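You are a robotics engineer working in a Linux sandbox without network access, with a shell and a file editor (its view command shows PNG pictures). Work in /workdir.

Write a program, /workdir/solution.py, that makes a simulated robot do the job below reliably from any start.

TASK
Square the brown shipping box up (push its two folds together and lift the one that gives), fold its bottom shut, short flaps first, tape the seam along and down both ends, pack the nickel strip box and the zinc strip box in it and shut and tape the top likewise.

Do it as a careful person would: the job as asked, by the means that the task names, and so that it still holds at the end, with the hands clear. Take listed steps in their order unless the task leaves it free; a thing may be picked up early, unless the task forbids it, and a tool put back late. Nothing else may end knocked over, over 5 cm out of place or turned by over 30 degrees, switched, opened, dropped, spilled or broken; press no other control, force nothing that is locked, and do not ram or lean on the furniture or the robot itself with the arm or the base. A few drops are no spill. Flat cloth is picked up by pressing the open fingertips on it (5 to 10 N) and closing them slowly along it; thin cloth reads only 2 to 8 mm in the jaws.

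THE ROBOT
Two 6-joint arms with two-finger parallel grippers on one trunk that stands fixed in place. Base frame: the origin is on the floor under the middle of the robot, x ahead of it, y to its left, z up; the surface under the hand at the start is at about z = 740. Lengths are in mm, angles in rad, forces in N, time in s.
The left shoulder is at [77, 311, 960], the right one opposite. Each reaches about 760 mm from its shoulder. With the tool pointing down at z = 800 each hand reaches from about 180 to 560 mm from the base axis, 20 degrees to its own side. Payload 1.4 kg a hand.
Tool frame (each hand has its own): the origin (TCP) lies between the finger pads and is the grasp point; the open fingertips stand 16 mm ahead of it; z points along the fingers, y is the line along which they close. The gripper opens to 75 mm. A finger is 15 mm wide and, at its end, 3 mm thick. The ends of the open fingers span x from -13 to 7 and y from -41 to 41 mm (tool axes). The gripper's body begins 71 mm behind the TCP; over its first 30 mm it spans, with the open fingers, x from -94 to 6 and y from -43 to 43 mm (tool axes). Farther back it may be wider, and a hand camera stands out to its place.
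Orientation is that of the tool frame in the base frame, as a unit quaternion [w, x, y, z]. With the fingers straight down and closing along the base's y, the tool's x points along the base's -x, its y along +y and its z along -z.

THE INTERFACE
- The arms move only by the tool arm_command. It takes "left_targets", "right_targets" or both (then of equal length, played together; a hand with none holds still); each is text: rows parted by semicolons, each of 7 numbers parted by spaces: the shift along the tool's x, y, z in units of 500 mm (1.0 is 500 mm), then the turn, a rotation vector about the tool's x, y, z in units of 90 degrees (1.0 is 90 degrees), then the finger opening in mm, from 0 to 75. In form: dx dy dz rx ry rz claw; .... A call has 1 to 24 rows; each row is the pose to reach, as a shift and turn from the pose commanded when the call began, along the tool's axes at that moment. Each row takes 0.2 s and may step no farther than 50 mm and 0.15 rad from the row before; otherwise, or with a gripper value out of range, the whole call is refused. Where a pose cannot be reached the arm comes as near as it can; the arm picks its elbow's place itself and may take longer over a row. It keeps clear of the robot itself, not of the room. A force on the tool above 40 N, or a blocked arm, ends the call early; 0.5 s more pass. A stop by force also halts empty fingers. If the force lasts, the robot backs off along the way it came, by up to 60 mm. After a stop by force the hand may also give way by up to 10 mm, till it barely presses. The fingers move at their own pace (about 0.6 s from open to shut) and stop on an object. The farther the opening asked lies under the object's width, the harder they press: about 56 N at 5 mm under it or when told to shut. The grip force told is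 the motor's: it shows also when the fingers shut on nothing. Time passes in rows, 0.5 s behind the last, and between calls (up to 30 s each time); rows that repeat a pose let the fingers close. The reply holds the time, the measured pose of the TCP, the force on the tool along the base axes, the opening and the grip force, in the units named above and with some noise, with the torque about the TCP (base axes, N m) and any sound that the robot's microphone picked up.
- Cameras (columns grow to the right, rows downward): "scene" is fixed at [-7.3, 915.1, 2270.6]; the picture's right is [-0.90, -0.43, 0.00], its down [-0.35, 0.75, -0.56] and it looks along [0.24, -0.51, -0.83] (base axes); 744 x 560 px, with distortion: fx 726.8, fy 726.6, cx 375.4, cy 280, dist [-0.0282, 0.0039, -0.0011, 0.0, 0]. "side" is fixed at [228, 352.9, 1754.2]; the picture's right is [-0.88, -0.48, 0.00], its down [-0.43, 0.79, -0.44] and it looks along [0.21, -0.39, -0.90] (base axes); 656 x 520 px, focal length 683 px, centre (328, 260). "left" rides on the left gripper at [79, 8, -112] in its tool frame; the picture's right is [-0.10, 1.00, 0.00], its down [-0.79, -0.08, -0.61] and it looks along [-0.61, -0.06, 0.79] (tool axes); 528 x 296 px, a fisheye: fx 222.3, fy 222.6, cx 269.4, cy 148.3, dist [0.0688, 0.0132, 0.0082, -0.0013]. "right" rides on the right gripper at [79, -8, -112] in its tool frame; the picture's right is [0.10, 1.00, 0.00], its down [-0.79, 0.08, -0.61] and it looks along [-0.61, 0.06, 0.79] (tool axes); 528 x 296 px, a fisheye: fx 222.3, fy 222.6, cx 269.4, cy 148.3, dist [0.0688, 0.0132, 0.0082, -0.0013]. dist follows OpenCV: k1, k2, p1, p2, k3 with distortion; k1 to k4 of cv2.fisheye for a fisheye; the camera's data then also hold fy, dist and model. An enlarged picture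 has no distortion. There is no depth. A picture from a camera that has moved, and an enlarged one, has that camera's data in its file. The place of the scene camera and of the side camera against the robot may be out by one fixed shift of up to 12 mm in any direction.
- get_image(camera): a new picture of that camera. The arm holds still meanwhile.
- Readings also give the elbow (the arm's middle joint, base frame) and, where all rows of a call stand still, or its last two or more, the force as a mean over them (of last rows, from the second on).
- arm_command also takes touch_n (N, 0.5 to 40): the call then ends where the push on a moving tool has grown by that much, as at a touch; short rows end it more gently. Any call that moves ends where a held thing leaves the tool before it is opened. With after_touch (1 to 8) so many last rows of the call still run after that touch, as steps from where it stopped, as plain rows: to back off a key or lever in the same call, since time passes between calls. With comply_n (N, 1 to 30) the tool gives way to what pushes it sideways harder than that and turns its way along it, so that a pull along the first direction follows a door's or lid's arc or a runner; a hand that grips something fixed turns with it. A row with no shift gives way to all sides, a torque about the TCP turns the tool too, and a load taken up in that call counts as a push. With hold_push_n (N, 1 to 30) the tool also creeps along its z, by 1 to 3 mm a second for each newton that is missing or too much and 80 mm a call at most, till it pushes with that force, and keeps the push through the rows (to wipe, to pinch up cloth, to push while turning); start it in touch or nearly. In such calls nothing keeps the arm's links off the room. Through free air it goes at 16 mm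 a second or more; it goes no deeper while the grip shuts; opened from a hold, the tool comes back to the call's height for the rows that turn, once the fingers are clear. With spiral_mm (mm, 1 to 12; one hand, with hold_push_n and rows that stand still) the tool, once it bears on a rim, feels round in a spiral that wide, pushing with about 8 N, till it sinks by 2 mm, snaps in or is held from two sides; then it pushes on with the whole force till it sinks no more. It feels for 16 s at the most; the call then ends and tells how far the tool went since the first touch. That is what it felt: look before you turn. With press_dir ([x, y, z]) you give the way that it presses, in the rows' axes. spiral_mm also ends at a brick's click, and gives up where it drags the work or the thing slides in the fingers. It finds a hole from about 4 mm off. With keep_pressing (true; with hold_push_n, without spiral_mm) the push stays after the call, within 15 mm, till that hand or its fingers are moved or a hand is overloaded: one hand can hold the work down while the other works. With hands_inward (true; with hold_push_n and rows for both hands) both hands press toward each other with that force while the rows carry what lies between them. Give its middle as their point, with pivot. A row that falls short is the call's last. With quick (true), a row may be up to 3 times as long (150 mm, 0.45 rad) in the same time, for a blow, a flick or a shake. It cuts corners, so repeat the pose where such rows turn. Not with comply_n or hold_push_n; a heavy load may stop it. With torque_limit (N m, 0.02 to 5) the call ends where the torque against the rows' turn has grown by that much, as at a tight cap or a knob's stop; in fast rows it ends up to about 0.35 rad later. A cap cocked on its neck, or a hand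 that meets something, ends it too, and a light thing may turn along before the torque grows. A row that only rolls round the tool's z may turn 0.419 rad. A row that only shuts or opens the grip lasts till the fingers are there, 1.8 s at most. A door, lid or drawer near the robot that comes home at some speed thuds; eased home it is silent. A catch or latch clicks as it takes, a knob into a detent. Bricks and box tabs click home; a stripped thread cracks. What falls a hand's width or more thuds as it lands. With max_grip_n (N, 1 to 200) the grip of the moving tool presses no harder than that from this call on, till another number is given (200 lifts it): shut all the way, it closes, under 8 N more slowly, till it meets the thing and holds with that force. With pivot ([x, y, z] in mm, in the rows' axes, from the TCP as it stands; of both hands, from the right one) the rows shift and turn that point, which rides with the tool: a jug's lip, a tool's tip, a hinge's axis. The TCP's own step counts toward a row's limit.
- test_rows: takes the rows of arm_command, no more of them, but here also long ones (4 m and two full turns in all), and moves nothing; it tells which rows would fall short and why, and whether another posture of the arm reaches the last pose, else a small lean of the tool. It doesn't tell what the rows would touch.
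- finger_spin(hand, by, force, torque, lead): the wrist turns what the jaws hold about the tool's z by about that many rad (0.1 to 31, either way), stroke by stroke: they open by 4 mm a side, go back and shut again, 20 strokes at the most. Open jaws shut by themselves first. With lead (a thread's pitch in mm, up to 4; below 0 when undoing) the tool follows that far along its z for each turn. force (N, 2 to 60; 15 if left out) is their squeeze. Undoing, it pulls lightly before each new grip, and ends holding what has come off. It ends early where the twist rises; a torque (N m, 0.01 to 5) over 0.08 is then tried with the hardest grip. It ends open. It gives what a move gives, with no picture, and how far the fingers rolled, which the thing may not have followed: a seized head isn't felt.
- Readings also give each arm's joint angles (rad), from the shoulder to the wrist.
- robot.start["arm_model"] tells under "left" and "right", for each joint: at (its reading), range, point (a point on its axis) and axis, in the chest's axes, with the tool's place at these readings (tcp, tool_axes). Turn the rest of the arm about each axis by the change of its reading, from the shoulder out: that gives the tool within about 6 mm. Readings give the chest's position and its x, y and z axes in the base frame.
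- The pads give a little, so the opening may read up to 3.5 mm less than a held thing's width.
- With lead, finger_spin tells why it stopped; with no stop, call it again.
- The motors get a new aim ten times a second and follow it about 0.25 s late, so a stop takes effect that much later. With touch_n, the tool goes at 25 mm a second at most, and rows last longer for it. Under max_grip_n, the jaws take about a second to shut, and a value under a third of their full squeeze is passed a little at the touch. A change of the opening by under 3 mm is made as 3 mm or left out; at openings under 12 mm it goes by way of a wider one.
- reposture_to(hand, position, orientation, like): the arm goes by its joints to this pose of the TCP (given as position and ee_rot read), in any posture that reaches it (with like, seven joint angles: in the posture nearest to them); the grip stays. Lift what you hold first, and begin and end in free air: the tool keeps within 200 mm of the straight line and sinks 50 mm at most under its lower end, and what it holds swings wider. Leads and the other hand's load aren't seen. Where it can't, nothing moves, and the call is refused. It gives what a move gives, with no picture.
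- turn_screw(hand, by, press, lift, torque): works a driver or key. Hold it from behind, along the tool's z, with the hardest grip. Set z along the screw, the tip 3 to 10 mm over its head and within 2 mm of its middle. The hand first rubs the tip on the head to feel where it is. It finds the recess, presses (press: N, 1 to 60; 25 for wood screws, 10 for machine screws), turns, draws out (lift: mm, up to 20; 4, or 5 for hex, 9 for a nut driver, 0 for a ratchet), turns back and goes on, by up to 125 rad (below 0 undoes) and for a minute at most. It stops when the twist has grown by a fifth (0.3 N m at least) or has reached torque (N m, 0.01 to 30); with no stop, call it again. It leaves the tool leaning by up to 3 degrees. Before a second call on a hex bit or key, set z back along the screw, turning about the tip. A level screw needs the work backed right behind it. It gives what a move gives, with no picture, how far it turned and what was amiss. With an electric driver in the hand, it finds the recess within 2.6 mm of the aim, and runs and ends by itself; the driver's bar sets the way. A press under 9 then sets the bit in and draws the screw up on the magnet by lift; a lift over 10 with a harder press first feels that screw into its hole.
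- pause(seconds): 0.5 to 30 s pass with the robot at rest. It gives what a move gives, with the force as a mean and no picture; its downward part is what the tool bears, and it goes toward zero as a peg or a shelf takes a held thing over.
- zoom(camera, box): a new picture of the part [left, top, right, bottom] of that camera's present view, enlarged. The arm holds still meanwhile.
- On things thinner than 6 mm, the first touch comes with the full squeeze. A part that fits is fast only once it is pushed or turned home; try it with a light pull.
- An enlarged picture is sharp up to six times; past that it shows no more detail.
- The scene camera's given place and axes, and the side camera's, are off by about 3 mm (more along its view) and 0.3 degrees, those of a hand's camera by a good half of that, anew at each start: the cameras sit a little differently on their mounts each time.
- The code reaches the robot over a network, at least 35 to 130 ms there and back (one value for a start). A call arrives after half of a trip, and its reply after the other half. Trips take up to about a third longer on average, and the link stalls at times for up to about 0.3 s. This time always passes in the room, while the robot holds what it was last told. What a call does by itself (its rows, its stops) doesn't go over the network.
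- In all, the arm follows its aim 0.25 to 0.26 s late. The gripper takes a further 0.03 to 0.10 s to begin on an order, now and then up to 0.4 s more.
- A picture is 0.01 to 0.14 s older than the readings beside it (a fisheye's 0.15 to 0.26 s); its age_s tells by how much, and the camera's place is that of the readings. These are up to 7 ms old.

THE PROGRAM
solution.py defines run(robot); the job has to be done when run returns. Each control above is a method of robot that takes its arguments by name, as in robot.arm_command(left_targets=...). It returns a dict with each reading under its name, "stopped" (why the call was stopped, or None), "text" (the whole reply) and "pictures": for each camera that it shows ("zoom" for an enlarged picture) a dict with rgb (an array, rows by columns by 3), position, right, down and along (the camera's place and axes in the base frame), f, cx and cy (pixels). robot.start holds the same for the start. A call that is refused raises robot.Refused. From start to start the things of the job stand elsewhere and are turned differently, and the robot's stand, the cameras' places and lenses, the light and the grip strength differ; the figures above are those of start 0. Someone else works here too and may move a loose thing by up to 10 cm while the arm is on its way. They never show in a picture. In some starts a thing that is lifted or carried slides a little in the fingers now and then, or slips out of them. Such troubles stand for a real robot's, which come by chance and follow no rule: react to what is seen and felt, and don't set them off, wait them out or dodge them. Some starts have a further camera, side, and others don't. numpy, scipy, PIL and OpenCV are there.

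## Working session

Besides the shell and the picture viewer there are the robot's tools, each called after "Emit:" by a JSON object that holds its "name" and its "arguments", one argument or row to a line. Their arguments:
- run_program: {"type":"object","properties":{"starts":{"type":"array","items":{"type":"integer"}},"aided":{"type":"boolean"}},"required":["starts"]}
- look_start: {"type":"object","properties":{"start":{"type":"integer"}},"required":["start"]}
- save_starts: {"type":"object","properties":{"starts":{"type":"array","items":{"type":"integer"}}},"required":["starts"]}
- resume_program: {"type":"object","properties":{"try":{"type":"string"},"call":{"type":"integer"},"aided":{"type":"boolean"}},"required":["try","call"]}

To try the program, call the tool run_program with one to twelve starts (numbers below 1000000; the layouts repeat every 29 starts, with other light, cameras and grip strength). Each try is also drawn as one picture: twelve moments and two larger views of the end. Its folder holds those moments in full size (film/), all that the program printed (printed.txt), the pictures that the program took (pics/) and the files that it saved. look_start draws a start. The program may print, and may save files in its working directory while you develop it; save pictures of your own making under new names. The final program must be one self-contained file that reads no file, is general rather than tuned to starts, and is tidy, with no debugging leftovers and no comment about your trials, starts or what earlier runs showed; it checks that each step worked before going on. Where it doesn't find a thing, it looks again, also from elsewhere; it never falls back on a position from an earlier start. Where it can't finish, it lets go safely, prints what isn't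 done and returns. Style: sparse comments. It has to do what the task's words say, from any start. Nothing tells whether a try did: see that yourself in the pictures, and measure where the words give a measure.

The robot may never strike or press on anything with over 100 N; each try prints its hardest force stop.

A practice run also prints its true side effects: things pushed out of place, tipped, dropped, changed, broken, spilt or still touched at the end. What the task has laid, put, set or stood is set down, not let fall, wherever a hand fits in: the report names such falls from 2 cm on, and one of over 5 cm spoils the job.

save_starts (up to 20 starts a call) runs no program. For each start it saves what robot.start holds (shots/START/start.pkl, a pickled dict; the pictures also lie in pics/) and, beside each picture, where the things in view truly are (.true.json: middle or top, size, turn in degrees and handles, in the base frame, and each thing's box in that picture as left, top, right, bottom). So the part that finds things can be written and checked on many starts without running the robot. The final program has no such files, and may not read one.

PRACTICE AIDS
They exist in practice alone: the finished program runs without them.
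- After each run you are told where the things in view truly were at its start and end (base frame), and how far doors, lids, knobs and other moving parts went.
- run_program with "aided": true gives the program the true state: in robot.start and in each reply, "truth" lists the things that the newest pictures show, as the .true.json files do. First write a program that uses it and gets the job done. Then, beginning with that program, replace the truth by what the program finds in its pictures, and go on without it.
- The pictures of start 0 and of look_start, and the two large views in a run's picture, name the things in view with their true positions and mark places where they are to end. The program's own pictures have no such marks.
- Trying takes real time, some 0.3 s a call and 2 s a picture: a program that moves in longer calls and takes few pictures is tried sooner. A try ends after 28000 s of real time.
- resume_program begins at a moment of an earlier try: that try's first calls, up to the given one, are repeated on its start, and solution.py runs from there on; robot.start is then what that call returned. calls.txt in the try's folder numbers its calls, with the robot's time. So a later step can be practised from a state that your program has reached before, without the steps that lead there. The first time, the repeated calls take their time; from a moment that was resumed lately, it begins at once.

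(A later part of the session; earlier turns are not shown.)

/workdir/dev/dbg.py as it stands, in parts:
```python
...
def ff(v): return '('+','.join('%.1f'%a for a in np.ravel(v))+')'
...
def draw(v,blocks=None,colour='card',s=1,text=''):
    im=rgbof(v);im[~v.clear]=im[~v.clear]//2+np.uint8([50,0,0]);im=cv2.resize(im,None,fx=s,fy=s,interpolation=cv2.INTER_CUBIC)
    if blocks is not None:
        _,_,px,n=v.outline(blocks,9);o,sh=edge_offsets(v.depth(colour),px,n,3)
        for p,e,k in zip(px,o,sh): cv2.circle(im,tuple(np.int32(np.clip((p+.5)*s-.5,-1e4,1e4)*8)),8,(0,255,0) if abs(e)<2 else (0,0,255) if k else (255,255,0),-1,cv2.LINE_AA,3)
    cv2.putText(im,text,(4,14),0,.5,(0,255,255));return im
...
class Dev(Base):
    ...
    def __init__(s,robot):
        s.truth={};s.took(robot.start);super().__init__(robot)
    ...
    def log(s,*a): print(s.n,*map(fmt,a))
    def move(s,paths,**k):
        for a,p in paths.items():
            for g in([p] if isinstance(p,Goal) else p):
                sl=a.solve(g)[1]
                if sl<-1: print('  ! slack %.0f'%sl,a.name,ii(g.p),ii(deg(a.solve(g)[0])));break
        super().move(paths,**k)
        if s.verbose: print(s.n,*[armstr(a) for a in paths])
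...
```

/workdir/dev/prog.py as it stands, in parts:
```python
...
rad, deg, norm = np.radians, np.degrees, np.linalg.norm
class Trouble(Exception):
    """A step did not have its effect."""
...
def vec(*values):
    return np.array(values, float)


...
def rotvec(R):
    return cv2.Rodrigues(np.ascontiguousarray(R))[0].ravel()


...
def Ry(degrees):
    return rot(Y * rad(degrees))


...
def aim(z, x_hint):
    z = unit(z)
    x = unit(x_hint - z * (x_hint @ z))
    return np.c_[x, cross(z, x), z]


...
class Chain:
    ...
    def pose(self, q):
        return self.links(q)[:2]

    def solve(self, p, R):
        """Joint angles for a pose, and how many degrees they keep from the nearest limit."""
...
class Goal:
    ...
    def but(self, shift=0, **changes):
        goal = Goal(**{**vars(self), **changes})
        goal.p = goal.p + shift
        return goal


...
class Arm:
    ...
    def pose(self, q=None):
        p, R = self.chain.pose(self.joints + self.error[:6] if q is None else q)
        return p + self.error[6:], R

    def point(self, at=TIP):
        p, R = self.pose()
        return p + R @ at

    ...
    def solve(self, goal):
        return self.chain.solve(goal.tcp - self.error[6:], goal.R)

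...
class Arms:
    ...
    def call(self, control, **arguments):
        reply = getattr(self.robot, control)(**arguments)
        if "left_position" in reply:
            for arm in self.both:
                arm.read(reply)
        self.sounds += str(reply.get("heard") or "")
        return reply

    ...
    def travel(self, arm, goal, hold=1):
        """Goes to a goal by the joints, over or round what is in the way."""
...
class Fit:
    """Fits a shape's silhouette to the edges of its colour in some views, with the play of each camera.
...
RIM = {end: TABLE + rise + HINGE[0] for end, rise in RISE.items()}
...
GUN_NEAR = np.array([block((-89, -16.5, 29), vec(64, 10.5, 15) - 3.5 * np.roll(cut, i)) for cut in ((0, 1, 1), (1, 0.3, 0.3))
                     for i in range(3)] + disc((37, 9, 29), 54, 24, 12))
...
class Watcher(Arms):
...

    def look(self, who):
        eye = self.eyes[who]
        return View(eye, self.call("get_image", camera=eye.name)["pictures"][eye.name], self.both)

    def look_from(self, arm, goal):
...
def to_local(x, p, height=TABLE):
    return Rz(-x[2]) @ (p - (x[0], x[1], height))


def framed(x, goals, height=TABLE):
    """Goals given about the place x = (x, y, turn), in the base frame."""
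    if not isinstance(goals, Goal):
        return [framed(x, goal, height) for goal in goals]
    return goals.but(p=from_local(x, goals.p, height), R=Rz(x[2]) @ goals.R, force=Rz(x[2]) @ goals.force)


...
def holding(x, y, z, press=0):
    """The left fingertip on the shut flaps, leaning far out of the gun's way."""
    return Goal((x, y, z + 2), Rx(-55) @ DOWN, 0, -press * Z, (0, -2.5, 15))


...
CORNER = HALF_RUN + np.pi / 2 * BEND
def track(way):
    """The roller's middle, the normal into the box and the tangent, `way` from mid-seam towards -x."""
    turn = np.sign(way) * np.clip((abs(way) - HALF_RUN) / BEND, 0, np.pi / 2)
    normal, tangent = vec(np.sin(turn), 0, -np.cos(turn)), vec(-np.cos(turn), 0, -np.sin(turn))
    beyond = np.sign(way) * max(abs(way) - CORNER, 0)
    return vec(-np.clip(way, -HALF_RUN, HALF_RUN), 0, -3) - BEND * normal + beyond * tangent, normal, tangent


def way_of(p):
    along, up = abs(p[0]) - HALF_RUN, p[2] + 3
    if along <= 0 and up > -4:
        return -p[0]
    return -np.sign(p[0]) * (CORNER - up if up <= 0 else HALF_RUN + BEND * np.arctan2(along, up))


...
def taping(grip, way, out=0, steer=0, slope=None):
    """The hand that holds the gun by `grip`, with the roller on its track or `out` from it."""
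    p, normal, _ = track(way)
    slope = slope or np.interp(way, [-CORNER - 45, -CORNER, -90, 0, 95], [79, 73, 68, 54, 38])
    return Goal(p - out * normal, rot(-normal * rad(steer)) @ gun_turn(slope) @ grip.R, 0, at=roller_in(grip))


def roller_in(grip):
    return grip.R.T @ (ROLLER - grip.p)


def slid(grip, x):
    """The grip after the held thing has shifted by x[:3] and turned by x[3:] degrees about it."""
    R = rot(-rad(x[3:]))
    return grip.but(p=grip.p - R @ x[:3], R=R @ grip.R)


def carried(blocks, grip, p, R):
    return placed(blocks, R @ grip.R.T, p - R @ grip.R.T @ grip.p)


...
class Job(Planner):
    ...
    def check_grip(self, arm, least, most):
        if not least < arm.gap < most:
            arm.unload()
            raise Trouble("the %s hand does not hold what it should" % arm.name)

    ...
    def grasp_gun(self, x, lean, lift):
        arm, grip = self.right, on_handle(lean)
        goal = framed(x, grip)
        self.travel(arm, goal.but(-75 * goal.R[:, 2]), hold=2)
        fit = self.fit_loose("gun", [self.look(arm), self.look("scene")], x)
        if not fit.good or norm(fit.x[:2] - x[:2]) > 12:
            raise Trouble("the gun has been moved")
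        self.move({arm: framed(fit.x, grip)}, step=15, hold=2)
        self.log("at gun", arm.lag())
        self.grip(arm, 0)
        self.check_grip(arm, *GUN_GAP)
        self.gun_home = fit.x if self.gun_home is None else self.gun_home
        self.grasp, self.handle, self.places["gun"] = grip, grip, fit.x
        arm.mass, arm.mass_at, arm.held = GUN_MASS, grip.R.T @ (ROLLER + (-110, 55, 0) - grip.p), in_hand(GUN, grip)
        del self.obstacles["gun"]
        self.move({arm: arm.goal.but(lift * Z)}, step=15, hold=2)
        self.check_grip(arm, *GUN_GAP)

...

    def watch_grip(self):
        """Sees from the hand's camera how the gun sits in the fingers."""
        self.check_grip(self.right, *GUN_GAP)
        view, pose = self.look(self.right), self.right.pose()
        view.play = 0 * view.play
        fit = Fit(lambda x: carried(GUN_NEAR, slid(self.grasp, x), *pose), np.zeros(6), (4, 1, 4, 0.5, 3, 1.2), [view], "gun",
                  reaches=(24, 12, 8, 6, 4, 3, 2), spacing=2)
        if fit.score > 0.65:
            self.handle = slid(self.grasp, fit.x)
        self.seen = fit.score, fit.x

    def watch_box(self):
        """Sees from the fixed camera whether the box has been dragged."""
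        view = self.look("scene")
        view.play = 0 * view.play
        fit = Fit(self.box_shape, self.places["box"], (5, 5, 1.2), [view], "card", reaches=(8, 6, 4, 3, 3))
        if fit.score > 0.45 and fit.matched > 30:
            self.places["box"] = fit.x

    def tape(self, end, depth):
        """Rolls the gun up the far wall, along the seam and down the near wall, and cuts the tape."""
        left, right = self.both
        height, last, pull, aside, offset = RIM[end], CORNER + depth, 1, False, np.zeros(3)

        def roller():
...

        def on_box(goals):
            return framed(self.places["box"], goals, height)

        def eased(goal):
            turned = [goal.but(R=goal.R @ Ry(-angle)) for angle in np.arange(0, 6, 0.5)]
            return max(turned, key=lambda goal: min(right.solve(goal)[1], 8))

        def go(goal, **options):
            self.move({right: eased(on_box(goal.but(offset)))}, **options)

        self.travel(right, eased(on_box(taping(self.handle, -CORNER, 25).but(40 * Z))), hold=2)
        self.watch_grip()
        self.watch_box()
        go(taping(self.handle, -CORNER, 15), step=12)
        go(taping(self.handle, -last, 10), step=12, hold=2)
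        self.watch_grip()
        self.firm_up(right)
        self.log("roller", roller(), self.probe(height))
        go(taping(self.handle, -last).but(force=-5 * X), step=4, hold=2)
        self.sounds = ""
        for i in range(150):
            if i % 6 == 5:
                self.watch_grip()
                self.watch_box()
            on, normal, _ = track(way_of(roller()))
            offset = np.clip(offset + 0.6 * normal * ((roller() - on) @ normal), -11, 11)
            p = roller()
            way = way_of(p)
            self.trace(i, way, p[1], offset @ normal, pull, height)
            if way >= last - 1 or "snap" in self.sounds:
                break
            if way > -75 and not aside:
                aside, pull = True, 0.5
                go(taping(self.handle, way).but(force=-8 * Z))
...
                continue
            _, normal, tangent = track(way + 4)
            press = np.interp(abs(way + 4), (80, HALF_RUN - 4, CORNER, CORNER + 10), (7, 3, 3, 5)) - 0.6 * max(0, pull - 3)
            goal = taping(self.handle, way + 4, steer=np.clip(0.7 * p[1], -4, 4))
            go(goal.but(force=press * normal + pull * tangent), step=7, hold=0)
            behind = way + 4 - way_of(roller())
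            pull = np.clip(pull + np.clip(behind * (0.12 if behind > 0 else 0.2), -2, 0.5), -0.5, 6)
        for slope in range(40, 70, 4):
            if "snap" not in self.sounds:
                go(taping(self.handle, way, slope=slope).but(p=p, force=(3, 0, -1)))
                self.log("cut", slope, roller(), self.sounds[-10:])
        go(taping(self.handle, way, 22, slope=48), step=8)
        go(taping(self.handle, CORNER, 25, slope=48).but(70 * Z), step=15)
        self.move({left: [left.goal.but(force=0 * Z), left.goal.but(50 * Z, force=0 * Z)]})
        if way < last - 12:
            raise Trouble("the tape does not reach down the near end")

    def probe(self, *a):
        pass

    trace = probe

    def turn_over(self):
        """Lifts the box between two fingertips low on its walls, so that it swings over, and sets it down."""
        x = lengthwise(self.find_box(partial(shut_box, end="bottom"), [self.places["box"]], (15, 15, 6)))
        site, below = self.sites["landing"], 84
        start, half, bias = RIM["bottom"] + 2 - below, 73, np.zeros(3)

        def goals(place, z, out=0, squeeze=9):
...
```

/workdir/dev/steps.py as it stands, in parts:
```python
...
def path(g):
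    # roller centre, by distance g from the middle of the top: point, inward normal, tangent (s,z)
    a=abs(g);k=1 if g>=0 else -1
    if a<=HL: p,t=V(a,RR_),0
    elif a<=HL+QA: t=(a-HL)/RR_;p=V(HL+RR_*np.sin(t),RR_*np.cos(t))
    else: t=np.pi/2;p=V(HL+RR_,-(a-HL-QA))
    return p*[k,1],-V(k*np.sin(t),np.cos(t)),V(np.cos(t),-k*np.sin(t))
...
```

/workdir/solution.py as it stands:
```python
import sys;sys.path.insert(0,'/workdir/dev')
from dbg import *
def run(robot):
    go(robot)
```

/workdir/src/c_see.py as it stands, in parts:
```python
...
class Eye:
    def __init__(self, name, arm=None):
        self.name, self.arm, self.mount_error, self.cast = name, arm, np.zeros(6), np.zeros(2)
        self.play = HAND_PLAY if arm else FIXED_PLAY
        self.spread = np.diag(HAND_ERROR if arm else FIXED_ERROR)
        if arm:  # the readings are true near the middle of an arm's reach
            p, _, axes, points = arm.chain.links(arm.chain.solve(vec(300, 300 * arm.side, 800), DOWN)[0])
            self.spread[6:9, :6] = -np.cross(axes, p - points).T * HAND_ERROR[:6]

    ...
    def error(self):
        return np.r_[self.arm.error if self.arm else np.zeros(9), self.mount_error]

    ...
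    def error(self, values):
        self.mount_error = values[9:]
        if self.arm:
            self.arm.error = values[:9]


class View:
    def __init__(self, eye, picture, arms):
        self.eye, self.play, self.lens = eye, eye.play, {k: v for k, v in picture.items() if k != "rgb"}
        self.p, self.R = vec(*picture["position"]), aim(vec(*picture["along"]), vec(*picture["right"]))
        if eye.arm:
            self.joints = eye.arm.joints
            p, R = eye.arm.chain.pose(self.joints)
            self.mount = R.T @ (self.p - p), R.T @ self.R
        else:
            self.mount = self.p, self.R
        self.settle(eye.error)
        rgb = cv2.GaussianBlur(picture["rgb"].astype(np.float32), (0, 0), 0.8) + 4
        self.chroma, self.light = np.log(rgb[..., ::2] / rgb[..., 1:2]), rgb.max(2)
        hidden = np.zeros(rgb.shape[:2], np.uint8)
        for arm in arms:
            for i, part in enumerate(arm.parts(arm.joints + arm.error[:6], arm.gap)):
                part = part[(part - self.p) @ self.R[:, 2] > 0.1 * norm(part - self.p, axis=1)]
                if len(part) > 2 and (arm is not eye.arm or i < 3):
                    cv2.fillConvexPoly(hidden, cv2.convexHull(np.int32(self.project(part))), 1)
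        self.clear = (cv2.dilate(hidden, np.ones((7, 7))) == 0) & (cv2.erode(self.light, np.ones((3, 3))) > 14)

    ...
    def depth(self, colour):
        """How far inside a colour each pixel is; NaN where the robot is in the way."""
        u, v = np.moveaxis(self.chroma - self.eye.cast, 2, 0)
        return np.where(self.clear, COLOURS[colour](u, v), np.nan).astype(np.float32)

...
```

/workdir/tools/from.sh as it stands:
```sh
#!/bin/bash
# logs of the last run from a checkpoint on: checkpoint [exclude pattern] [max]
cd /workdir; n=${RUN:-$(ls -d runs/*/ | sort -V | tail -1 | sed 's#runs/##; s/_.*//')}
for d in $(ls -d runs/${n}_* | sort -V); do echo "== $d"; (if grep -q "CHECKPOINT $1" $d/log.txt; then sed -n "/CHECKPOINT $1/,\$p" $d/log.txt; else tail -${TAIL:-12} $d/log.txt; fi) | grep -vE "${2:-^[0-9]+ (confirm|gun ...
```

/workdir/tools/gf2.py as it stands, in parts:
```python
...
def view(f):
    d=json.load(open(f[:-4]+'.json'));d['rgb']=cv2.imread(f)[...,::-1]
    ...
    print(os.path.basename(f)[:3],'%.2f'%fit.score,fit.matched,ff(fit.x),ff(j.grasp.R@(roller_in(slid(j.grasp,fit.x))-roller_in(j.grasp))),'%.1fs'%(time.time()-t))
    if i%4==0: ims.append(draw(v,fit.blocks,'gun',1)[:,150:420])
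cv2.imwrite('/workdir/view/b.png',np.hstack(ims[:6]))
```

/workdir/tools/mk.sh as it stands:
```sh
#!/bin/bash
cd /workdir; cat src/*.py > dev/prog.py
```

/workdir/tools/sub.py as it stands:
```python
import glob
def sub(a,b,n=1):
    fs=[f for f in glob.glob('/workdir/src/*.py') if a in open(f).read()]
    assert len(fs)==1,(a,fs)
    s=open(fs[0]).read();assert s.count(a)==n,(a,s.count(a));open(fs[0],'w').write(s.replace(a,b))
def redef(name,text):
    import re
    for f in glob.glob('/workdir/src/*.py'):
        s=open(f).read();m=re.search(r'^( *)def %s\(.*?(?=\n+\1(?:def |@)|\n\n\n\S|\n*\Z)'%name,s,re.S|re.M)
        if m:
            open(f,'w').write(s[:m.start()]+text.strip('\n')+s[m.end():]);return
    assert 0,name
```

```bash
cd /workdir; sed -i 's/^SH=.*/SH=GUN_NEAR/; s/if i%4==0: ims/if 1: ims/' tools/gf2.py; python3 tools/gf2.py 075_start1 bottom 0.9 -6 99; python3 - <<'E'
import cv2,numpy as np
b=cv2.imread('view/b.png')
a=[cv2.imread(__import__('glob').glob('runs/075_start%d/film/11_*'%s)[0]) for s in (1,3)]
a=[cv2.resize(a[0][130:330,270:540],None,fx=3,fy=3,interpolation=cv2.INTER_CUBIC),cv2.resize(a[1][100:300,200:470],None,fx=3,fy=3,interpolation=cv2.INTER_CUBIC)]
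cv2.imwrite('view/a.png',np.vstack([b,np.hstack(a)[100:550]]))
E
```

```text
274 0.89 98 (3.1,-0.7,-2.5,-0.2,1.0,-0.3) (2.9,-1.8,-5.8) 0.7s
282 0.86 93 (4.0,-0.9,-3.3,-0.3,1.4,-0.5) (3.8,-2.5,-7.8) 0.7s
290 0.88 99 (2.9,-0.9,-3.1,-0.2,1.4,-0.4) (2.8,-2.1,-7.8) 0.7s
298 0.89 102 (2.5,-0.7,-2.9,-0.2,1.3,-0.3) (2.4,-1.6,-7.1) 0.7s
306 0.90 104 (2.4,-0.6,-2.6,-0.2,0.9,-0.3) (2.3,-1.7,-5.6) 0.7s
315 0.98 114 (3.3,-0.2,-2.9,-0.4,-3.0,-0.5) (2.4,-1.7,7.4) 0.7s
```

View /workdir/view/a.png

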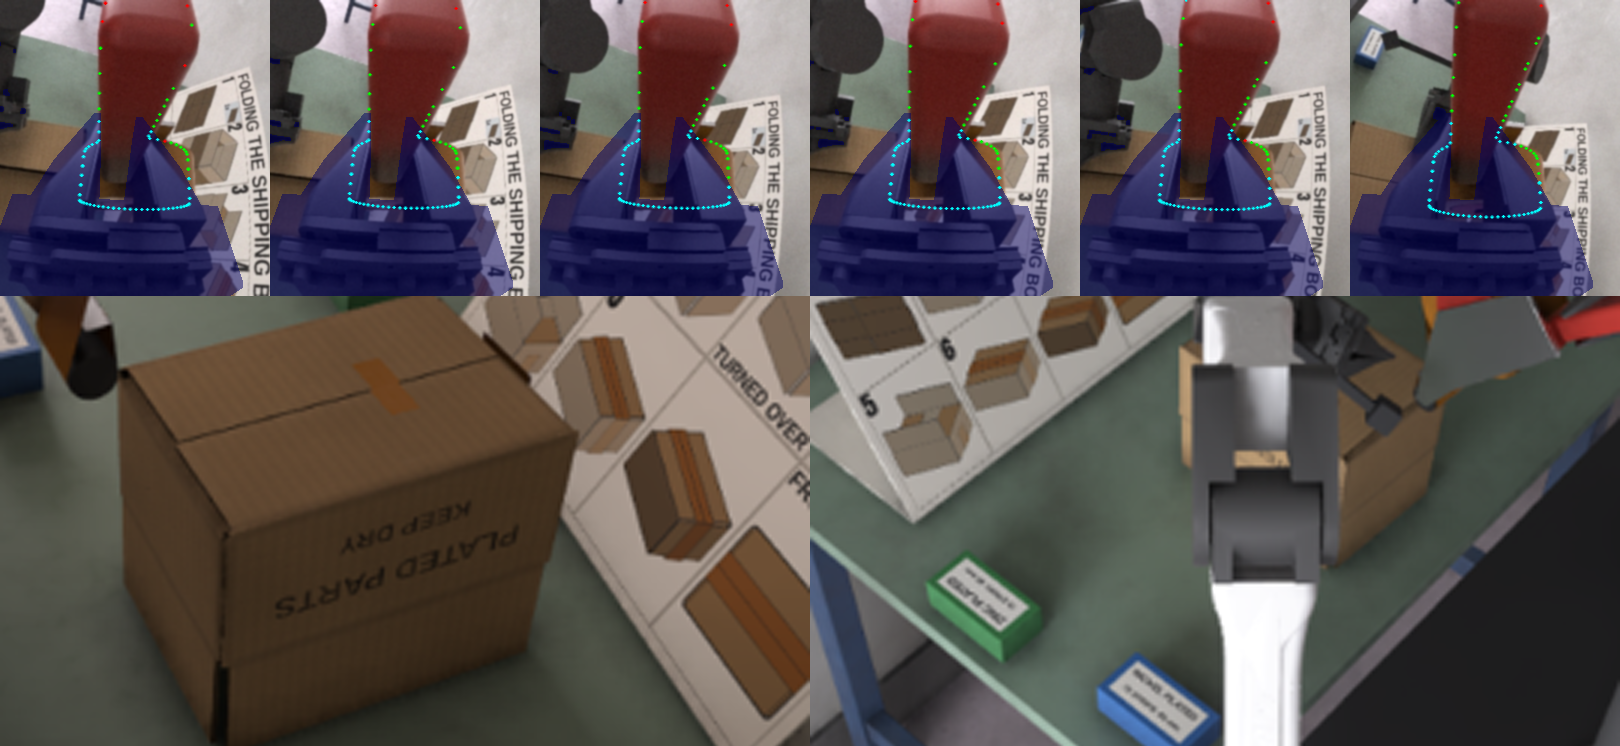

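```bash
cd /workdir; python3 - <<'E'
import sys;sys.path.insert(0,'tools')
from sub import *
sub('''    def __init__(self, name, arm=None):
        self.name, self.arm, self.mount_error, self.cast = name, arm, np.zeros(6), np.zeros(2)
''','''    def __init__(self, name, arm=None):
        self.name, self.arm, self.mount_error, self.cast, self.mount = name, arm, np.zeros(6), np.zeros(2), None
''')
sub('''            self.mount = R.T @ (self.p - p), R.T @ self.R
''','''            self.mount = R.T @ (self.p - p), R.T @ self.R
            eye.mount = eye.mount or self.mount
''')
sub("        view.play = 0 * view.play\n        fit = Fit(lambda x: carried","        self.mlog(view)\n        view.play, view.mount = 0 * view.play, view.eye.mount\n        fit = Fit(lambda x: carried")
sub("    trace = probe","    trace = mlog = probe")
redef('tape','''
    def tape(self, end, depth):
        """Rolls the gun up the far wall, along the seam and down the near wall, and cuts the tape."""
        left, right = self.both
        height, last, aside = RIM[end], CORNER + depth, False
        pull, side, offset = 1, 0, np.zeros(3)

        def roller():
            return to_local(self.places["box"], right.point(roller_in(self.handle)), height) - offset

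        def on_box(goals):
            return framed(self.places["box"], goals, height)

        def eased(goal):
            turned = [goal.but(R=goal.R @ Ry(-angle)) for angle in np.arange(0, 6, 0.5)]
            return max(turned, key=lambda goal: min(right.solve(goal)[1], 8))

        def go(goal, **options):
            self.move({right: eased(on_box(goal.but(offset + side * Y)))}, **options)

        self.travel(right, eased(on_box(taping(self.handle, -CORNER, 25).but(40 * Z))), hold=2)
        self.watch_grip()
        self.watch_box()
        go(taping(self.handle, -CORNER, 15), step=12)
        go(taping(self.handle, -last, 10), step=12, hold=2)
        self.watch_grip()
        for out, force in ((8, 0), (4, 1)):
            side -= 0.8 * roller()[1]
            go(taping(self.handle, -last, out).but(force=-force * X), step=4, hold=2)
        self.log("roller", roller(), side, self.probe(height))
        go(taping(self.handle, -last).but(force=-4 * X), step=4, hold=2)
        self.sounds = ""
        for i in range(170):
            if i % 6 == 5:
                self.watch_grip()
                self.watch_box()
            on, normal, _ = track(way_of(roller()))
            offset = np.clip(offset + 0.6 * normal * ((roller() - on) @ normal), -11, 11)
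            p = roller()
            way, side = way_of(p), np.clip(side - 0.2 * p[1], -10, 10)
            self.trace(i, way, p[1], offset @ normal, pull, height)
            if way >= last - 1 or "snap" in self.sounds:
                break
            if way > -75 and not aside:
                aside, pull = True, 0.5
                go(taping(self.handle, way).but(force=-7 * Z))
                self.move({left: on_box([holding(-70, -9, 0), holding(-70, 0, 25), holding(-50, 50, 25), holding(0, 50, 15),
                                         holding(0, 50, 0, 14)])}, step=15)
                continue
            _, normal, tangent = track(way + np.interp(way, (-95, -80), (-9, 2)))  # the flaps' ends stand proud of the wall
            press = np.interp(abs(way), (75, 90, CORNER + 4, CORNER + 14), (6.5, 3, 3, 4)) - 0.7 * max(0, pull - 2.3)
            goal = taping(self.handle, way, steer=np.clip(0.7 * p[1], -4, 4))
            go(goal.but(4 * tangent, force=press * normal + pull * tangent), step=7, hold=0)
            behind = 4 - (roller() - p) @ tangent
            pull = np.clip(pull + np.clip(behind * (0.1 if behind > 0 else 0.2), -2, 0.4), -0.5, 6)
        for slope in range(40, 70, 4):
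            if "snap" not in self.sounds:
                go(taping(self.handle, way, slope=slope).but(force=(3, 0, -1)))
                self.log("cut", slope, roller(), self.sounds[-10:])
        go(taping(self.handle, way, 22, slope=48), step=8)
        go(taping(self.handle, CORNER, 25, slope=48).but(70 * Z), step=15)
        self.move({left: [left.goal.but(force=0 * Z), left.goal.but(50 * Z, force=0 * Z)]})
        if way < last - 12:
            raise Trouble("the tape does not reach down the near end")
''')
E
cat >> dev/dbg.py <<'E'
def _mlog(s,v):
    m=v.eye.mount;d=np.r_[v.mount[0]-m[0],deg(rotvec(m[1].T@v.mount[1]))]
    if norm(d)>.3: print('   mount',ff(d))
Dev.mlog=_mlog
def _trace(s,i,way,y,sunk,pull,height):
    s.tr=(s.tr if i%6 else [])+['%.0f/%.0f:%.1f'%(way,y,pull)]
    if i%6==5: print(s.n,*s.tr,'o%.0f'%sunk,s.probe(height))
Dev.trace=_trace
E
tools/mk.sh; cat > tools/sol.sh <<'E'
#!/bin/bash
# writes the dev stub: args of go()
cd /workdir; tools/mk.sh; printf 'import sys;sys.path.insert(0,"/workdir/dev")\nfrom dbg import *\ndef run(robot):\n    go(robot,%s)\n' "$1" > solution.py
E
chmod +x tools/sol.sh; tools/sol.sh ""
```

```text
(no output)
```

Emit:
{"name": "run_program", "arguments": {
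  "starts": [1,3],
  "aided": true
}}

```text
start 1: the program ran to its end; ended at 615 s after 309 calls; force stops 0; side effects: ct gun is still touched; picture: runs/076_start1/film.png
truly, at the start (base frame, mm): brown shipping box middle [293.0, -8.0, 742.0], turned -67.0 degrees; nickel strip box middle [236.0, 174.0, 758.0], turned -59.0 degrees; brown shipping box inside top [257.0, -24.0, 813.0], turned -67.0 degrees; zinc strip box middle [372.0, 180.0, 758.0], turned -52.0 degrees; brown shipping box left wall middle [282.0, 19.0, 748.0], turned to 2.0 degrees (shut 90.0, open 0.0); brown shipping box left bottom flap middle [210.0, -11.0, 748.0], turned to 0.0 degrees (shut 90.0, open 0.0); brown shipping box front bottom flap middle [219.0, -40.0, 742.0], turned to 0.0 degrees (shut 90.0, open 0.0); brown shipping box back wall middle [349.0, -137.0, 751.0], turned to 178.0 degrees (shut 90.0, open 0.0); brown shipping box back bottom flap middle [274.0, -169.0, 751.0], turned to 0.0 degrees (shut 90.0, open 0.0); brown shipping box left top flap middle [353.0, 50.0, 748.0], turned to 0.0 degrees (shut 90.0, open 0.0); brown shipping box front top flap middle [368.0, 24.0, 742.0], turned to 0.0 degrees (shut 90.0, open 0.0); brown shipping box right wall middle [361.0, -165.0, 744.0], turned to 2.0 degrees (shut 90.0, open 0.0); brown shipping box right bottom flap middle [289.0, -195.0, 744.0], turned to -0.0 degrees (shut 90.0, open 0.0); brown shipping box back top flap middle [423.0, -105.0, 751.0], turned to 0.0 degrees (shut 90.0, open 0.0); brown shipping box right top flap middle [432.0, -134.0, 744.0], turned to -0.0 degrees (shut 90.0, open 0.0); red tape gun middle [375.0, -344.0, 769.0], turned 6.0 degrees
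truly, at the end (base frame, mm): brown shipping box middle [373.0, -51.0, 856.0], turned -174.0 degrees; nickel strip box middle [226.0, 233.0, 758.0], turned 92.0 degrees; zinc strip box middle [529.0, 226.0, 758.0], turned 91.0 degrees; brown shipping box front bottom flap middle [376.0, -80.0, 924.0], turned to 53.1 degrees (shut 90.0, open 0.0); red tape gun middle [172.0, -144.0, 1115.0], turned 0.0 degrees; brown shipping box right bottom flap middle [315.0, -130.0, 900.0], turned to 87.2 degrees (shut 90.0, open 0.0); brown shipping box left bottom flap middle [446.0, -116.0, 900.0], turned to 87.2 degrees (shut 90.0, open 0.0); brown shipping box back bottom flap middle [385.0, -166.0, 924.0], turned to 53.0 degrees (shut 90.0, open 0.0); brown shipping box right wall middle [279.0, -133.0, 856.0], turned to 89.7 degrees (shut 90.0, open 0.0); brown shipping box left wall middle [482.0, -112.0, 856.0], turned to 89.7 degrees (shut 90.0, open 0.0); brown shipping box back wall middle [387.0, -194.0, 856.0], turned to 90.3 degrees (shut 90.0, open 0.0); brown shipping box front top flap middle [373.0, -51.0, 775.0], turned to 0.1 degrees (shut 90.0, open 0.0); brown shipping box right top flap middle [279.0, -133.0, 779.0], turned to -0.0 degrees (shut 90.0, open 0.0); brown shipping box left top flap middle [482.0, -112.0, 779.0], turned to 0.0 degrees (shut 90.0, open 0.0); brown shipping box back top flap middle [387.0, -193.0, 775.0], turned to 1.3 degrees (shut 90.0, open 0.0); box leaflet middle [654.0, -86.0, 873.0], turned -92.0 degrees
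truly, parts that move: brown shipping box left wall turns from 90 (shut) to 0 (open) degrees: 2 at the start, 2 to 135 on the way, 89.7 at the end; brown shipping box left bottom flap turns from 90 (shut) to 0 (open) degrees: 0 at the start, 0 to 141 on the way, 87.2 at the end; brown shipping box front bottom flap turns from 90 (shut) to 0 (open) degrees: 0 at the start, -0.9 to 90.3 on the way, 53.1 at the end; brown shipping box back wall turns from 90 (shut) to 0 (open) degrees: 178 at the start, 45 to 178 on the way, 90.3 at the end; brown shipping box back bottom flap turns from 90 (shut) to 0 (open) degrees: 0 at the start, -4.6 to 90.4 on the way, 53 at the end; brown shipping box left top flap turns from 90 (shut) to 0 (open) degrees: 0 at the start, 0 to 0 on the way, 0 at the end; brown shipping box front top flap turns from 90 (shut) to 0 (open) degrees: 0 at the start, 0 to 4.4 on the way, 0.1 at the end; brown shipping box right wall turns from 90 (shut) to 0 (open) degrees: 2 at the start, 2 to 135 on the way, 89.7 at the end

start 3: the program ran to its end; ended at 644 s after 377 calls; force stops 0; side effects: none; picture: runs/076_start3/film.png
truly, at the start (base frame, mm): brown shipping box middle [379.0, -132.0, 742.0], turned -3.0 degrees; nickel strip box middle [305.0, 58.0, 758.0], turned -115.0 degrees; brown shipping box inside top [377.0, -171.0, 813.0], turned -3.0 degrees; zinc strip box middle [501.0, 96.0, 758.0], turned 38.0 degrees; brown shipping box left bottom flap middle [345.0, -207.0, 748.0], turned to 0.0 degrees (shut 90.0, open 0.0); brown shipping box left wall middle [349.0, -130.0, 748.0], turned to 2.0 degrees (shut 90.0, open 0.0); brown shipping box front bottom flap middle [375.0, -213.0, 742.0], turned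 to 0.0 degrees (shut 90.0, open 0.0); brown shipping box left top flap middle [353.0, -53.0, 748.0], turned to 0.0 degrees (shut 90.0, open 0.0); brown shipping box front top flap middle [383.0, -50.0, 742.0], turned to 0.0 degrees (shut 90.0, open 0.0); brown shipping box back wall middle [518.0, -139.0, 751.0], turned to 178.0 degrees (shut 90.0, open 0.0); brown shipping box back bottom flap middle [514.0, -220.0, 751.0], turned to 0.0 degrees (shut 90.0, open 0.0); brown shipping box back top flap middle [523.0, -57.0, 751.0], turned to 0.0 degrees (shut 90.0, open 0.0); brown shipping box right top flap middle [552.0, -63.0, 744.0], turned to -0.0 degrees (shut 90.0, open 0.0); box leaflet middle [733.0, -82.0, 873.0], turned -90.0 degrees; red tape gun middle [496.0, -489.0, 769.0], turned -3.0 degrees
truly, at the end (base frame, mm): brown shipping box middle [396.0, -93.0, 856.0], turned 178.0 degrees; nickel strip box middle [308.0, 137.0, 758.0], turned 180.0 degrees; brown shipping box inside top [393.0, -165.0, 896.0], turned 178.0 degrees; zinc strip box middle [482.0, 162.0, 758.0], turned 0.0 degrees; brown shipping box front bottom flap middle [395.0, -129.0, 902.0], turned to 90.3 degrees (shut 90.0, open 0.0); red tape gun middle [474.0, -525.0, 769.0], turned 5.0 degrees; brown shipping box right bottom flap middle [326.0, -163.0, 898.0], turned to 90.0 degrees (shut 90.0, open 0.0); brown shipping box left bottom flap middle [458.0, -167.0, 898.0], turned to 90.0 degrees (shut 90.0, open 0.0); brown shipping box back bottom flap middle [390.0, -201.0, 902.0], turned to 90.1 degrees (shut 90.0, open 0.0); brown shipping box right wall middle [290.0, -162.0, 856.0], turned to 89.1 degrees (shut 90.0, open 0.0); brown shipping box left wall middle [494.0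, -169.0, 856.0], turned to 89.1 degrees (shut 90.0, open 0.0); brown shipping box back wall middle [389.0, -237.0, 856.0], turned to 90.9 degrees (shut 90.0, open 0.0); brown shipping box front top flap middle [396.0, -94.0, 775.0], turned to 1.5 degrees (shut 90.0, open 0.0); brown shipping box right top flap middle [290.0, -161.0, 779.0], turned to 0.0 degrees (shut 90.0, open 0.0); brown shipping box left top flap middle [494.0, -169.0, 779.0], turned to 0.0 degrees (shut 90.0, open 0.0); brown shipping box back top flap middle [389.0, -237.0, 775.0], turned to -0.3 degrees (shut 90.0, open 0.0)
truly, parts that move: brown shipping box left bottom flap turns from 90 (shut) to 0 (open) degrees: 0 at the start, 0 to 142.5 on the way, 90 at the end; brown shipping box left wall turns from 90 (shut) to 0 (open) degrees: 2 at the start, 2 to 135 on the way, 89.1 at the end; brown shipping box front bottom flap turns from 90 (shut) to 0 (open) degrees: 0 at the start, -1 to 90.3 on the way, 90.3 at the end; brown shipping box left top flap turns from 90 (shut) to 0 (open) degrees: 0 at the start, 0 to 0 on the way, 0 at the end; brown shipping box front top flap turns from 90 (shut) to 0 (open) degrees: 0 at the start, 0 to 3.5 on the way, 1.5 at the end; brown shipping box back wall turns from 90 (shut) to 0 (open) degrees: 178 at the start, 45 to 178 on the way, 90.9 at the end; brown shipping box back bottom flap turns from 90 (shut) to 0 (open) degrees: 0 at the start, -3.8 to 90.4 on the way, 90.1 at the end; brown shipping box back top flap turns from 90 (shut) to 0 (open) degrees: 0 at the start, -1.7 to 2.4 on the way, -0.3 at the end
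```

```bash
cd /workdir; W=160 tools/from.sh "gun bottom" "^[0-9]+ (confirm|gun|zinc|nickel|swing) |mount" 50; grep -h mount runs/076*/log.txt | head -5
```

```text
== runs/076_start1
CHECKPOINT gun bottom 237
246 roller (119.8,0.1,-54.2) 0.06 true(117,1,-57) err(3,-1,2) raw(3,-1,2) box(-1,3,0) seen 0.6 (1.9,-6.7,3.4,0.5)
254 -176/2:1 -174/1:1.1 -168/3:0.7 -165/1:0.9 -161/3:0.8 -162/9:1 o1 true(116,1,-38) err(-1,8,-1) raw(-2,0,2) box(-1,3,0) seen 0.7 (3.6,-3.5,1.2,0.2)
262 -159/1:1.1 -153/4:0.7 -151/0:0.9 -146/3:0.6 -144/-2:0.8 -138/15:0.7 o2 true(118,-6,-12) err(-4,21,-3) raw(-4,2,-1) box(-2,3,0) seen 0.7 (1.6,-6.4,3.6,0.2)
270 -134/-4:0.7 -128/3:0.4 -125/-8:0.4 -116/5:0.2 -92/-4:0.5 -86/-5:0.5 o4 true(84,-24,14) err(0,19,-5) raw(-3,1,-2) box(-2,2,0) seen 0.7 (2.3,-6.5,3.4,0.1)
278 -87/-6:0.1 -87/-6:0.3 -87/-5:0.7 -85/-4:0.9 -83/-4:1.1 -78/-3:1 o5 true(73,-22,14) err(3,19,-4) raw(1,1,-3) box(-2,2,0) seen 0.7 (1.2,-6.2,3.5,0.1)
287 -75/-3:1.1 -72/-4:1.2 -74/-4:0.5 -66/3:0.4 -66/0:0 -65/2:0.2 o6 true(61,-16,14) err(2,18,-6) raw(1,1,-4) box(-1,2,0) seen 0.6 (0.3,-6.3,3,0.7)
295 -65/1:0.6 -61/3:0.5 -60/1:0.8 -53/2:0.3 -49/1:0.3 -44/0:0 o6 true(39,-15,14) err(2,15,-6) raw(1,-2,-5) box(-1,2,0) seen 0.6 (0.6,-6.1,3.1,0.5)
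303 -39/0:0.1 -35/0:0.1 -34/-1:0.2 -30/0:0.2 -30/-1:0.5 -23/0:0 o6 true(19,-17,13) err(3,18,-6) raw(1,0,-4) box(-1,2,0) seen 0.6 (0.2,-6.5,3.1,0.6)
306 ** snap 
TROUBLE tape bottom the tape does not reach down the near end T front(373,-51,856) yaw -174 tilt 90 shear 90 B 87/87/53/53 T 0/0/0/1
CHECKPOINT fail 309
== runs/076_start3
CHECKPOINT gun bottom 234
243 roller (117.7,2.2,-52.4) 0.35 true(121,3,-52) err(-3,0,-1) raw(1,-2,0) box(0,2,-1) seen 0.9 (0.3,-1.3,0.1,0.3)
251 -177/4:1 -178/3:1.4 -178/4:1.8 -178/3:2.1 -175/5:2.3 -168/3:1.8 o7 true(115,3,-45) err(-6,0,-1) raw(-2,-1,0) box(0,2,-1) seen 0.9 (0.1,-1.3,0.1,0.5)
259 -160/3:0.9 -157/3:1 -156/2:1.3 -155/1:1.6 -153/0:1.8 -154/9:2 o6 true(115,-2,-28) err(-4,11,-3) raw(-1,1,0) box(1,2,-1) seen 0.8 (3.4,-3.7,1.9,0.2)
267 -135/1:0 -136/-4:0.4 -135/-4:0.8 -134/-4:1.1 -133/-4:1.4 -127/-13:1.5 o5 true(115,-17,-2) err(-4,4,-3) raw(-1,3,-1) box(1,2,-1) seen 0.9 (0.8,-1.3,0,0.2)
275 -116/6:0.4 -106/0:0.5 -91/1:0.5 -86/-3:0.5 -83/-2:0.4 -83/-3:0 o4 true(79,-4,13) err(-2,1,-3) raw(2,0,-1) box(1,2,-1) seen 0.9 (0.5,-1.2,0.1,0.4)
284 -82/-2:0.4 -83/-3:0.8 -81/-2:1 -79/-1:1.2 -75/1:1.2 -78/-1:0.5 o7 true(71,-1,13) err(1,0,-7) raw(3,0,-2) box(1,1,0) seen 0.9 (4.7,-4.9,-1.7,0.8)
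292 -75/-1:0.7 -75/-1:1 -73/-1:1.3 -69/1:1.3 -65/2:1.1 -59/2:0.8 o8 true(53,4,13) err(1,-2,-7) raw(2,0,-1) box(1,2,0) seen 0.9 (5.7,-5.5,-2.2,0.9)
300 -52/2:0.2 -49/2:0.3 -48/1:0.6 -43/1:0.3 -38/0:0.3 -32/3:0.5 o6 true(30,2,14) err(-4,0,-5) raw(1,0,-2) box(0,2,1) seen 0.9 (0.4,-1.5,0.4,0.7)
308 -28/1:0.5 -22/-2:0 -17/-3:0.1 -16/-4:0.2 -13/-4:0.3 -11/-3:0.5 o6 true(11,-5,13) err(-5,3,-6) raw(-1,2,-2) box(0,3,1) seen 0.8 (1,-1.7,0.3,0.7)
316 -11/-3:0.9 -9/-1:1.1 -6/0:1.2 -3/2:1.3 0/2:1.4 10/3:0.6 o6 true(-10,2,13) err(-5,1,-6) raw(0,1,-2) box(-1,3,1) seen 0.9 (0.6,-1.5,0.4,0.9)
324 16/2:0.2 21/1:0 25/-1:0 29/-2:0 32/-2:0.1 33/0:0.2 o7 true(-35,-5,13) err(-3,5,-6) raw(0,2,-1) box(-1,4,1) seen 0.9 (1.9,-2.1,0,0.8)
332 32/-2:0.6 37/0:0.5 38/-1:0.8 43/1:0.5 46/-1:0.6 48/4:0.1 o9 true(-54,-3,13) err(0,7,-9) raw(0,1,-2) box(0,3,0) seen 0.8 (6,-3.5,0.8,0.8)
340 49/-3:0.4 60/3:0.5 57/-3:0.1 63/1:0.5 60/-2:0.1 62/0:0.5 o11 true(-73,-7,13) err(5,7,-11) raw(0,0,-4) box(0,1,0) seen 0.8 (7.9,-3.9,1.1,0.2)
348 60/-1:0.1 64/-1:0.1 64/-2:0.3 66/-1:0.5 67/-2:0.8 70/8:0.8 o11 true(-81,-8,14) err(6,15,-12) raw(-1,0,-4) box(0,1,0) seen 0.8 (9.2,0.3,4.5,0.1)
356 74/3:0.7 83/3:0.3 84/-2:0 144/-6:0.5 138/-5:0.1 139/-22:0 o5 true(-118,-10,-22) err(8,-12,-4) raw(4,-6,0) box(-1,1,0) seen 0.7 (6.3,-4.5,-2.8,0.4)
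364 146/3:0.5 145/11:0.1 142/9:0.3 145/6:0.4 147/4:0.6 156/-3:0.3 o6 true(-117,3,-39) err(7,-6,-4) raw(3,-1,1) box(-1,1,0) seen 0.6 (0.2,-2.4,0.8,1.4)
370 cut 40 (-115.6,-6.4,-55.5) pripriprip
371 cut 44 (-116.7,-3,-51.5) pripriprip
372 ** snap 
372 cut 48 (-118.6,-2.9,-52.1) ripripsnap
CHECKPOINT tape bottom 375
377 **  stopped in row 7 (right hand): the held thing left the tool; the commanded pose is now the measured one
TROUBLE lay bottom a move was stopped: stopped in row 7 (right hand): the held thing left the tool; the commanded pose is now the measured one T front(396,-93,8
CHECKPOINT fail 377
   mount (1.1,-0.8,0.4,0.1,0.0,0.1)
   mount (0.6,-0.9,1.1,0.1,-0.1,0.1)
   mount (0.1,-0.9,1.1,0.1,-0.1,0.1)
   mount (1.3,-0.3,1.3,-0.0,-0.1,0.1)
   mount (1.0,-0.2,1.2,0.1,-0.0,0.3)
```

```bash
cd /workdir; cat > tools/gf2.py <<'E'
import sys;sys.path.insert(0,'/workdir/dev')
from dbg import *
def load(run,end='bottom'):
    j=Dev.__new__(Dev);j.__dict__=pickle.load(open('/workdir/runs/%s/ck_gun %s.pkl'%(run,end),'rb'))
    F=sorted(glob.glob('/workdir/runs/%s/pics/*_right.png'%run),key=lambda f:int(os.path.basename(f).split('_')[0]))
    a=j.right;p0,R0=a.chain.pose(a.joints);V=[]
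    m=j.eyes[a].mount if hasattr(j.eyes[a],'mount') else (vec(79,-8,-112),aim(vec(-.61,.06,.79),vec(.1,1,0)))
    for f in F:
        d=json.load(open(f[:-4]+'.json'));d['rgb']=cv2.imread(f)[...,::-1]
        d.update(position=p0+R0@m[0],along=R0@m[1][:,2],right=R0@m[1][:,0]);j.eyes[a].mount=m;v=View(j.eyes[a],d,[a]);v.play=v.play*0
        if np.nanmean(v.depth('red')[10:60,260:320]>0)>.6: V.append(v)
    return j,V
if __name__=='__main__':
  ims=[]
  for run in sys.argv[1:]:
    j,V=load(run);pose=j.right.pose();print(run,ff(V[0].mount[0]),ff(j.eyes[j.right].error[9:12]),V[0].mount[1][:,2])
    for i,v in enumerate(V[:12:2]):
        fit=Fit(lambda x:carried(GUN_NEAR,slid(j.grasp,x),*pose),np.zeros(6),(4,1,4,.5,3,1.2),[v],'gun',reaches=(24,12,8,6,4,3,2),spacing=2)
        print('%.2f'%fit.score,fit.matched,ff(fit.x),ff(j.grasp.R@(roller_in(slid(j.grasp,fit.x))-roller_in(j.grasp))))
        if i in(0,4): ims.append(draw(v,fit.blocks,'gun',2)[:460,440:800])
  cv2.imwrite('/workdir/view/b.png',np.hstack(ims[:4]))
E
python3 tools/gf2.py 076_start1 076_start3
```

```text
076_start1 (79.4,-7.2,-112.8) (0.1,1.2,0.4) [-0.61  0.06  0.79]
0.91 109 (1.1,1.1,-2.4,-0.4,0.2,-0.5) (0.8,-0.4,-2.9)
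0.87 94 (4.1,1.1,-3.1,-0.4,0.9,-0.0) (4.1,1.0,-6.0)
0.90 101 (1.3,0.9,-2.6,-0.3,0.5,-0.2) (1.2,0.2,-3.9)
0.89 101 (0.7,0.8,-2.9,-0.3,0.4,-0.4) (0.5,-0.4,-4.0)
0.88 98 (1.0,0.9,-2.8,-0.4,0.4,-0.4) (0.9,-0.3,-3.8)
076_start3 (77.9,-8.9,-112.7) (0.8,0.4,0.1) [-0.61  0.06  0.79]
0.88 98 (0.7,-3.1,-2.5,-0.1,0.6,-0.3) (0.6,-4.0,-4.5)
0.93 91 (-0.2,-3.4,-1.5,-0.2,-0.0,-0.6) (-0.5,-5.4,-1.4)
0.91 97 (0.7,-2.9,-1.3,-0.2,-0.1,-0.2) (0.6,-3.6,-0.9)
0.92 96 (0.5,-3.1,-1.5,-0.2,-0.3,-0.5) (0.2,-4.7,-0.3)
0.92 90 (0.5,-3.1,-1.3,-0.3,-0.5,-0.5) (0.1,-4.9,0.5)
0.88 88 (1.4,-3.2,-1.6,-0.3,-0.7,-0.7) (0.9,-5.7,0.8)
```

View /workdir/view/b.png

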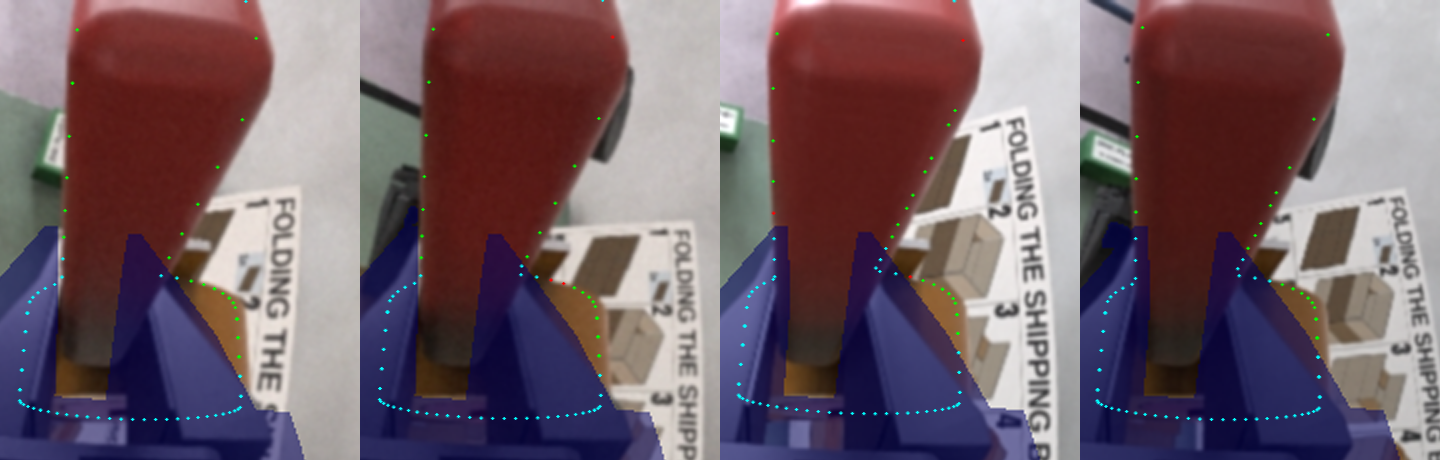

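```bash
cd /workdir; python3 - <<'E'
import sys;sys.path.insert(0,'tools')
from sub import *
sub('''    def look(self, who):
        eye = self.eyes[who]
        return View(eye, self.call("get_image", camera=eye.name)["pictures"][eye.name], self.both)
''','''    def look(self, who, hiding=None):
        eye = self.eyes[who]
        return View(eye, self.call("get_image", camera=eye.name)["pictures"][eye.name], hiding or self.both)
''')
redef('watch_grip','''
    def watch_grip(self):
        """Sees from the hand's camera how far the gun has slid since it was taken."""
        arm = self.right
        self.check_grip(arm, *GUN_GAP)
        view, pose = self.look(arm, [arm]), arm.pose()
        view.play, view.mount = 0 * view.play, view.eye.mount
        fit = Fit(lambda x: carried(GUN_NEAR, slid(self.grasp, x), *pose), np.zeros(6), (4, 2, 4, 0.5, 3, 1.2), [view], "gun",
                  reaches=(24, 12, 8, 6, 4, 3, 2), spacing=2)
        if fit.score > 0.7 and fit.matched > 50:
            self.seated = fit.x if self.seated is None else self.seated
            now = slid(self.grasp, fit.x - self.seated)
            if norm(roller_in(now) - roller_in(self.handle)) > 4.5:
                self.handle = now
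        self.seen = fit.score, fit.x
''')
sub("    trace = mlog = probe","    trace = probe")
sub('''        self.grasp, self.handle, self.places["gun"] = grip, grip, fit.x
''','''        self.grasp, self.handle, self.seated, self.places["gun"] = grip, grip, None, fit.x
        self.watch_grip()
        self.log("seated", self.seen)
''')
sub("            if i % 6 == 5:\n","            if i % 6 == 5 or abs(roller()[1]) > 8:\n")
E
tools/sol.sh ""
```

```text
(no output)
```

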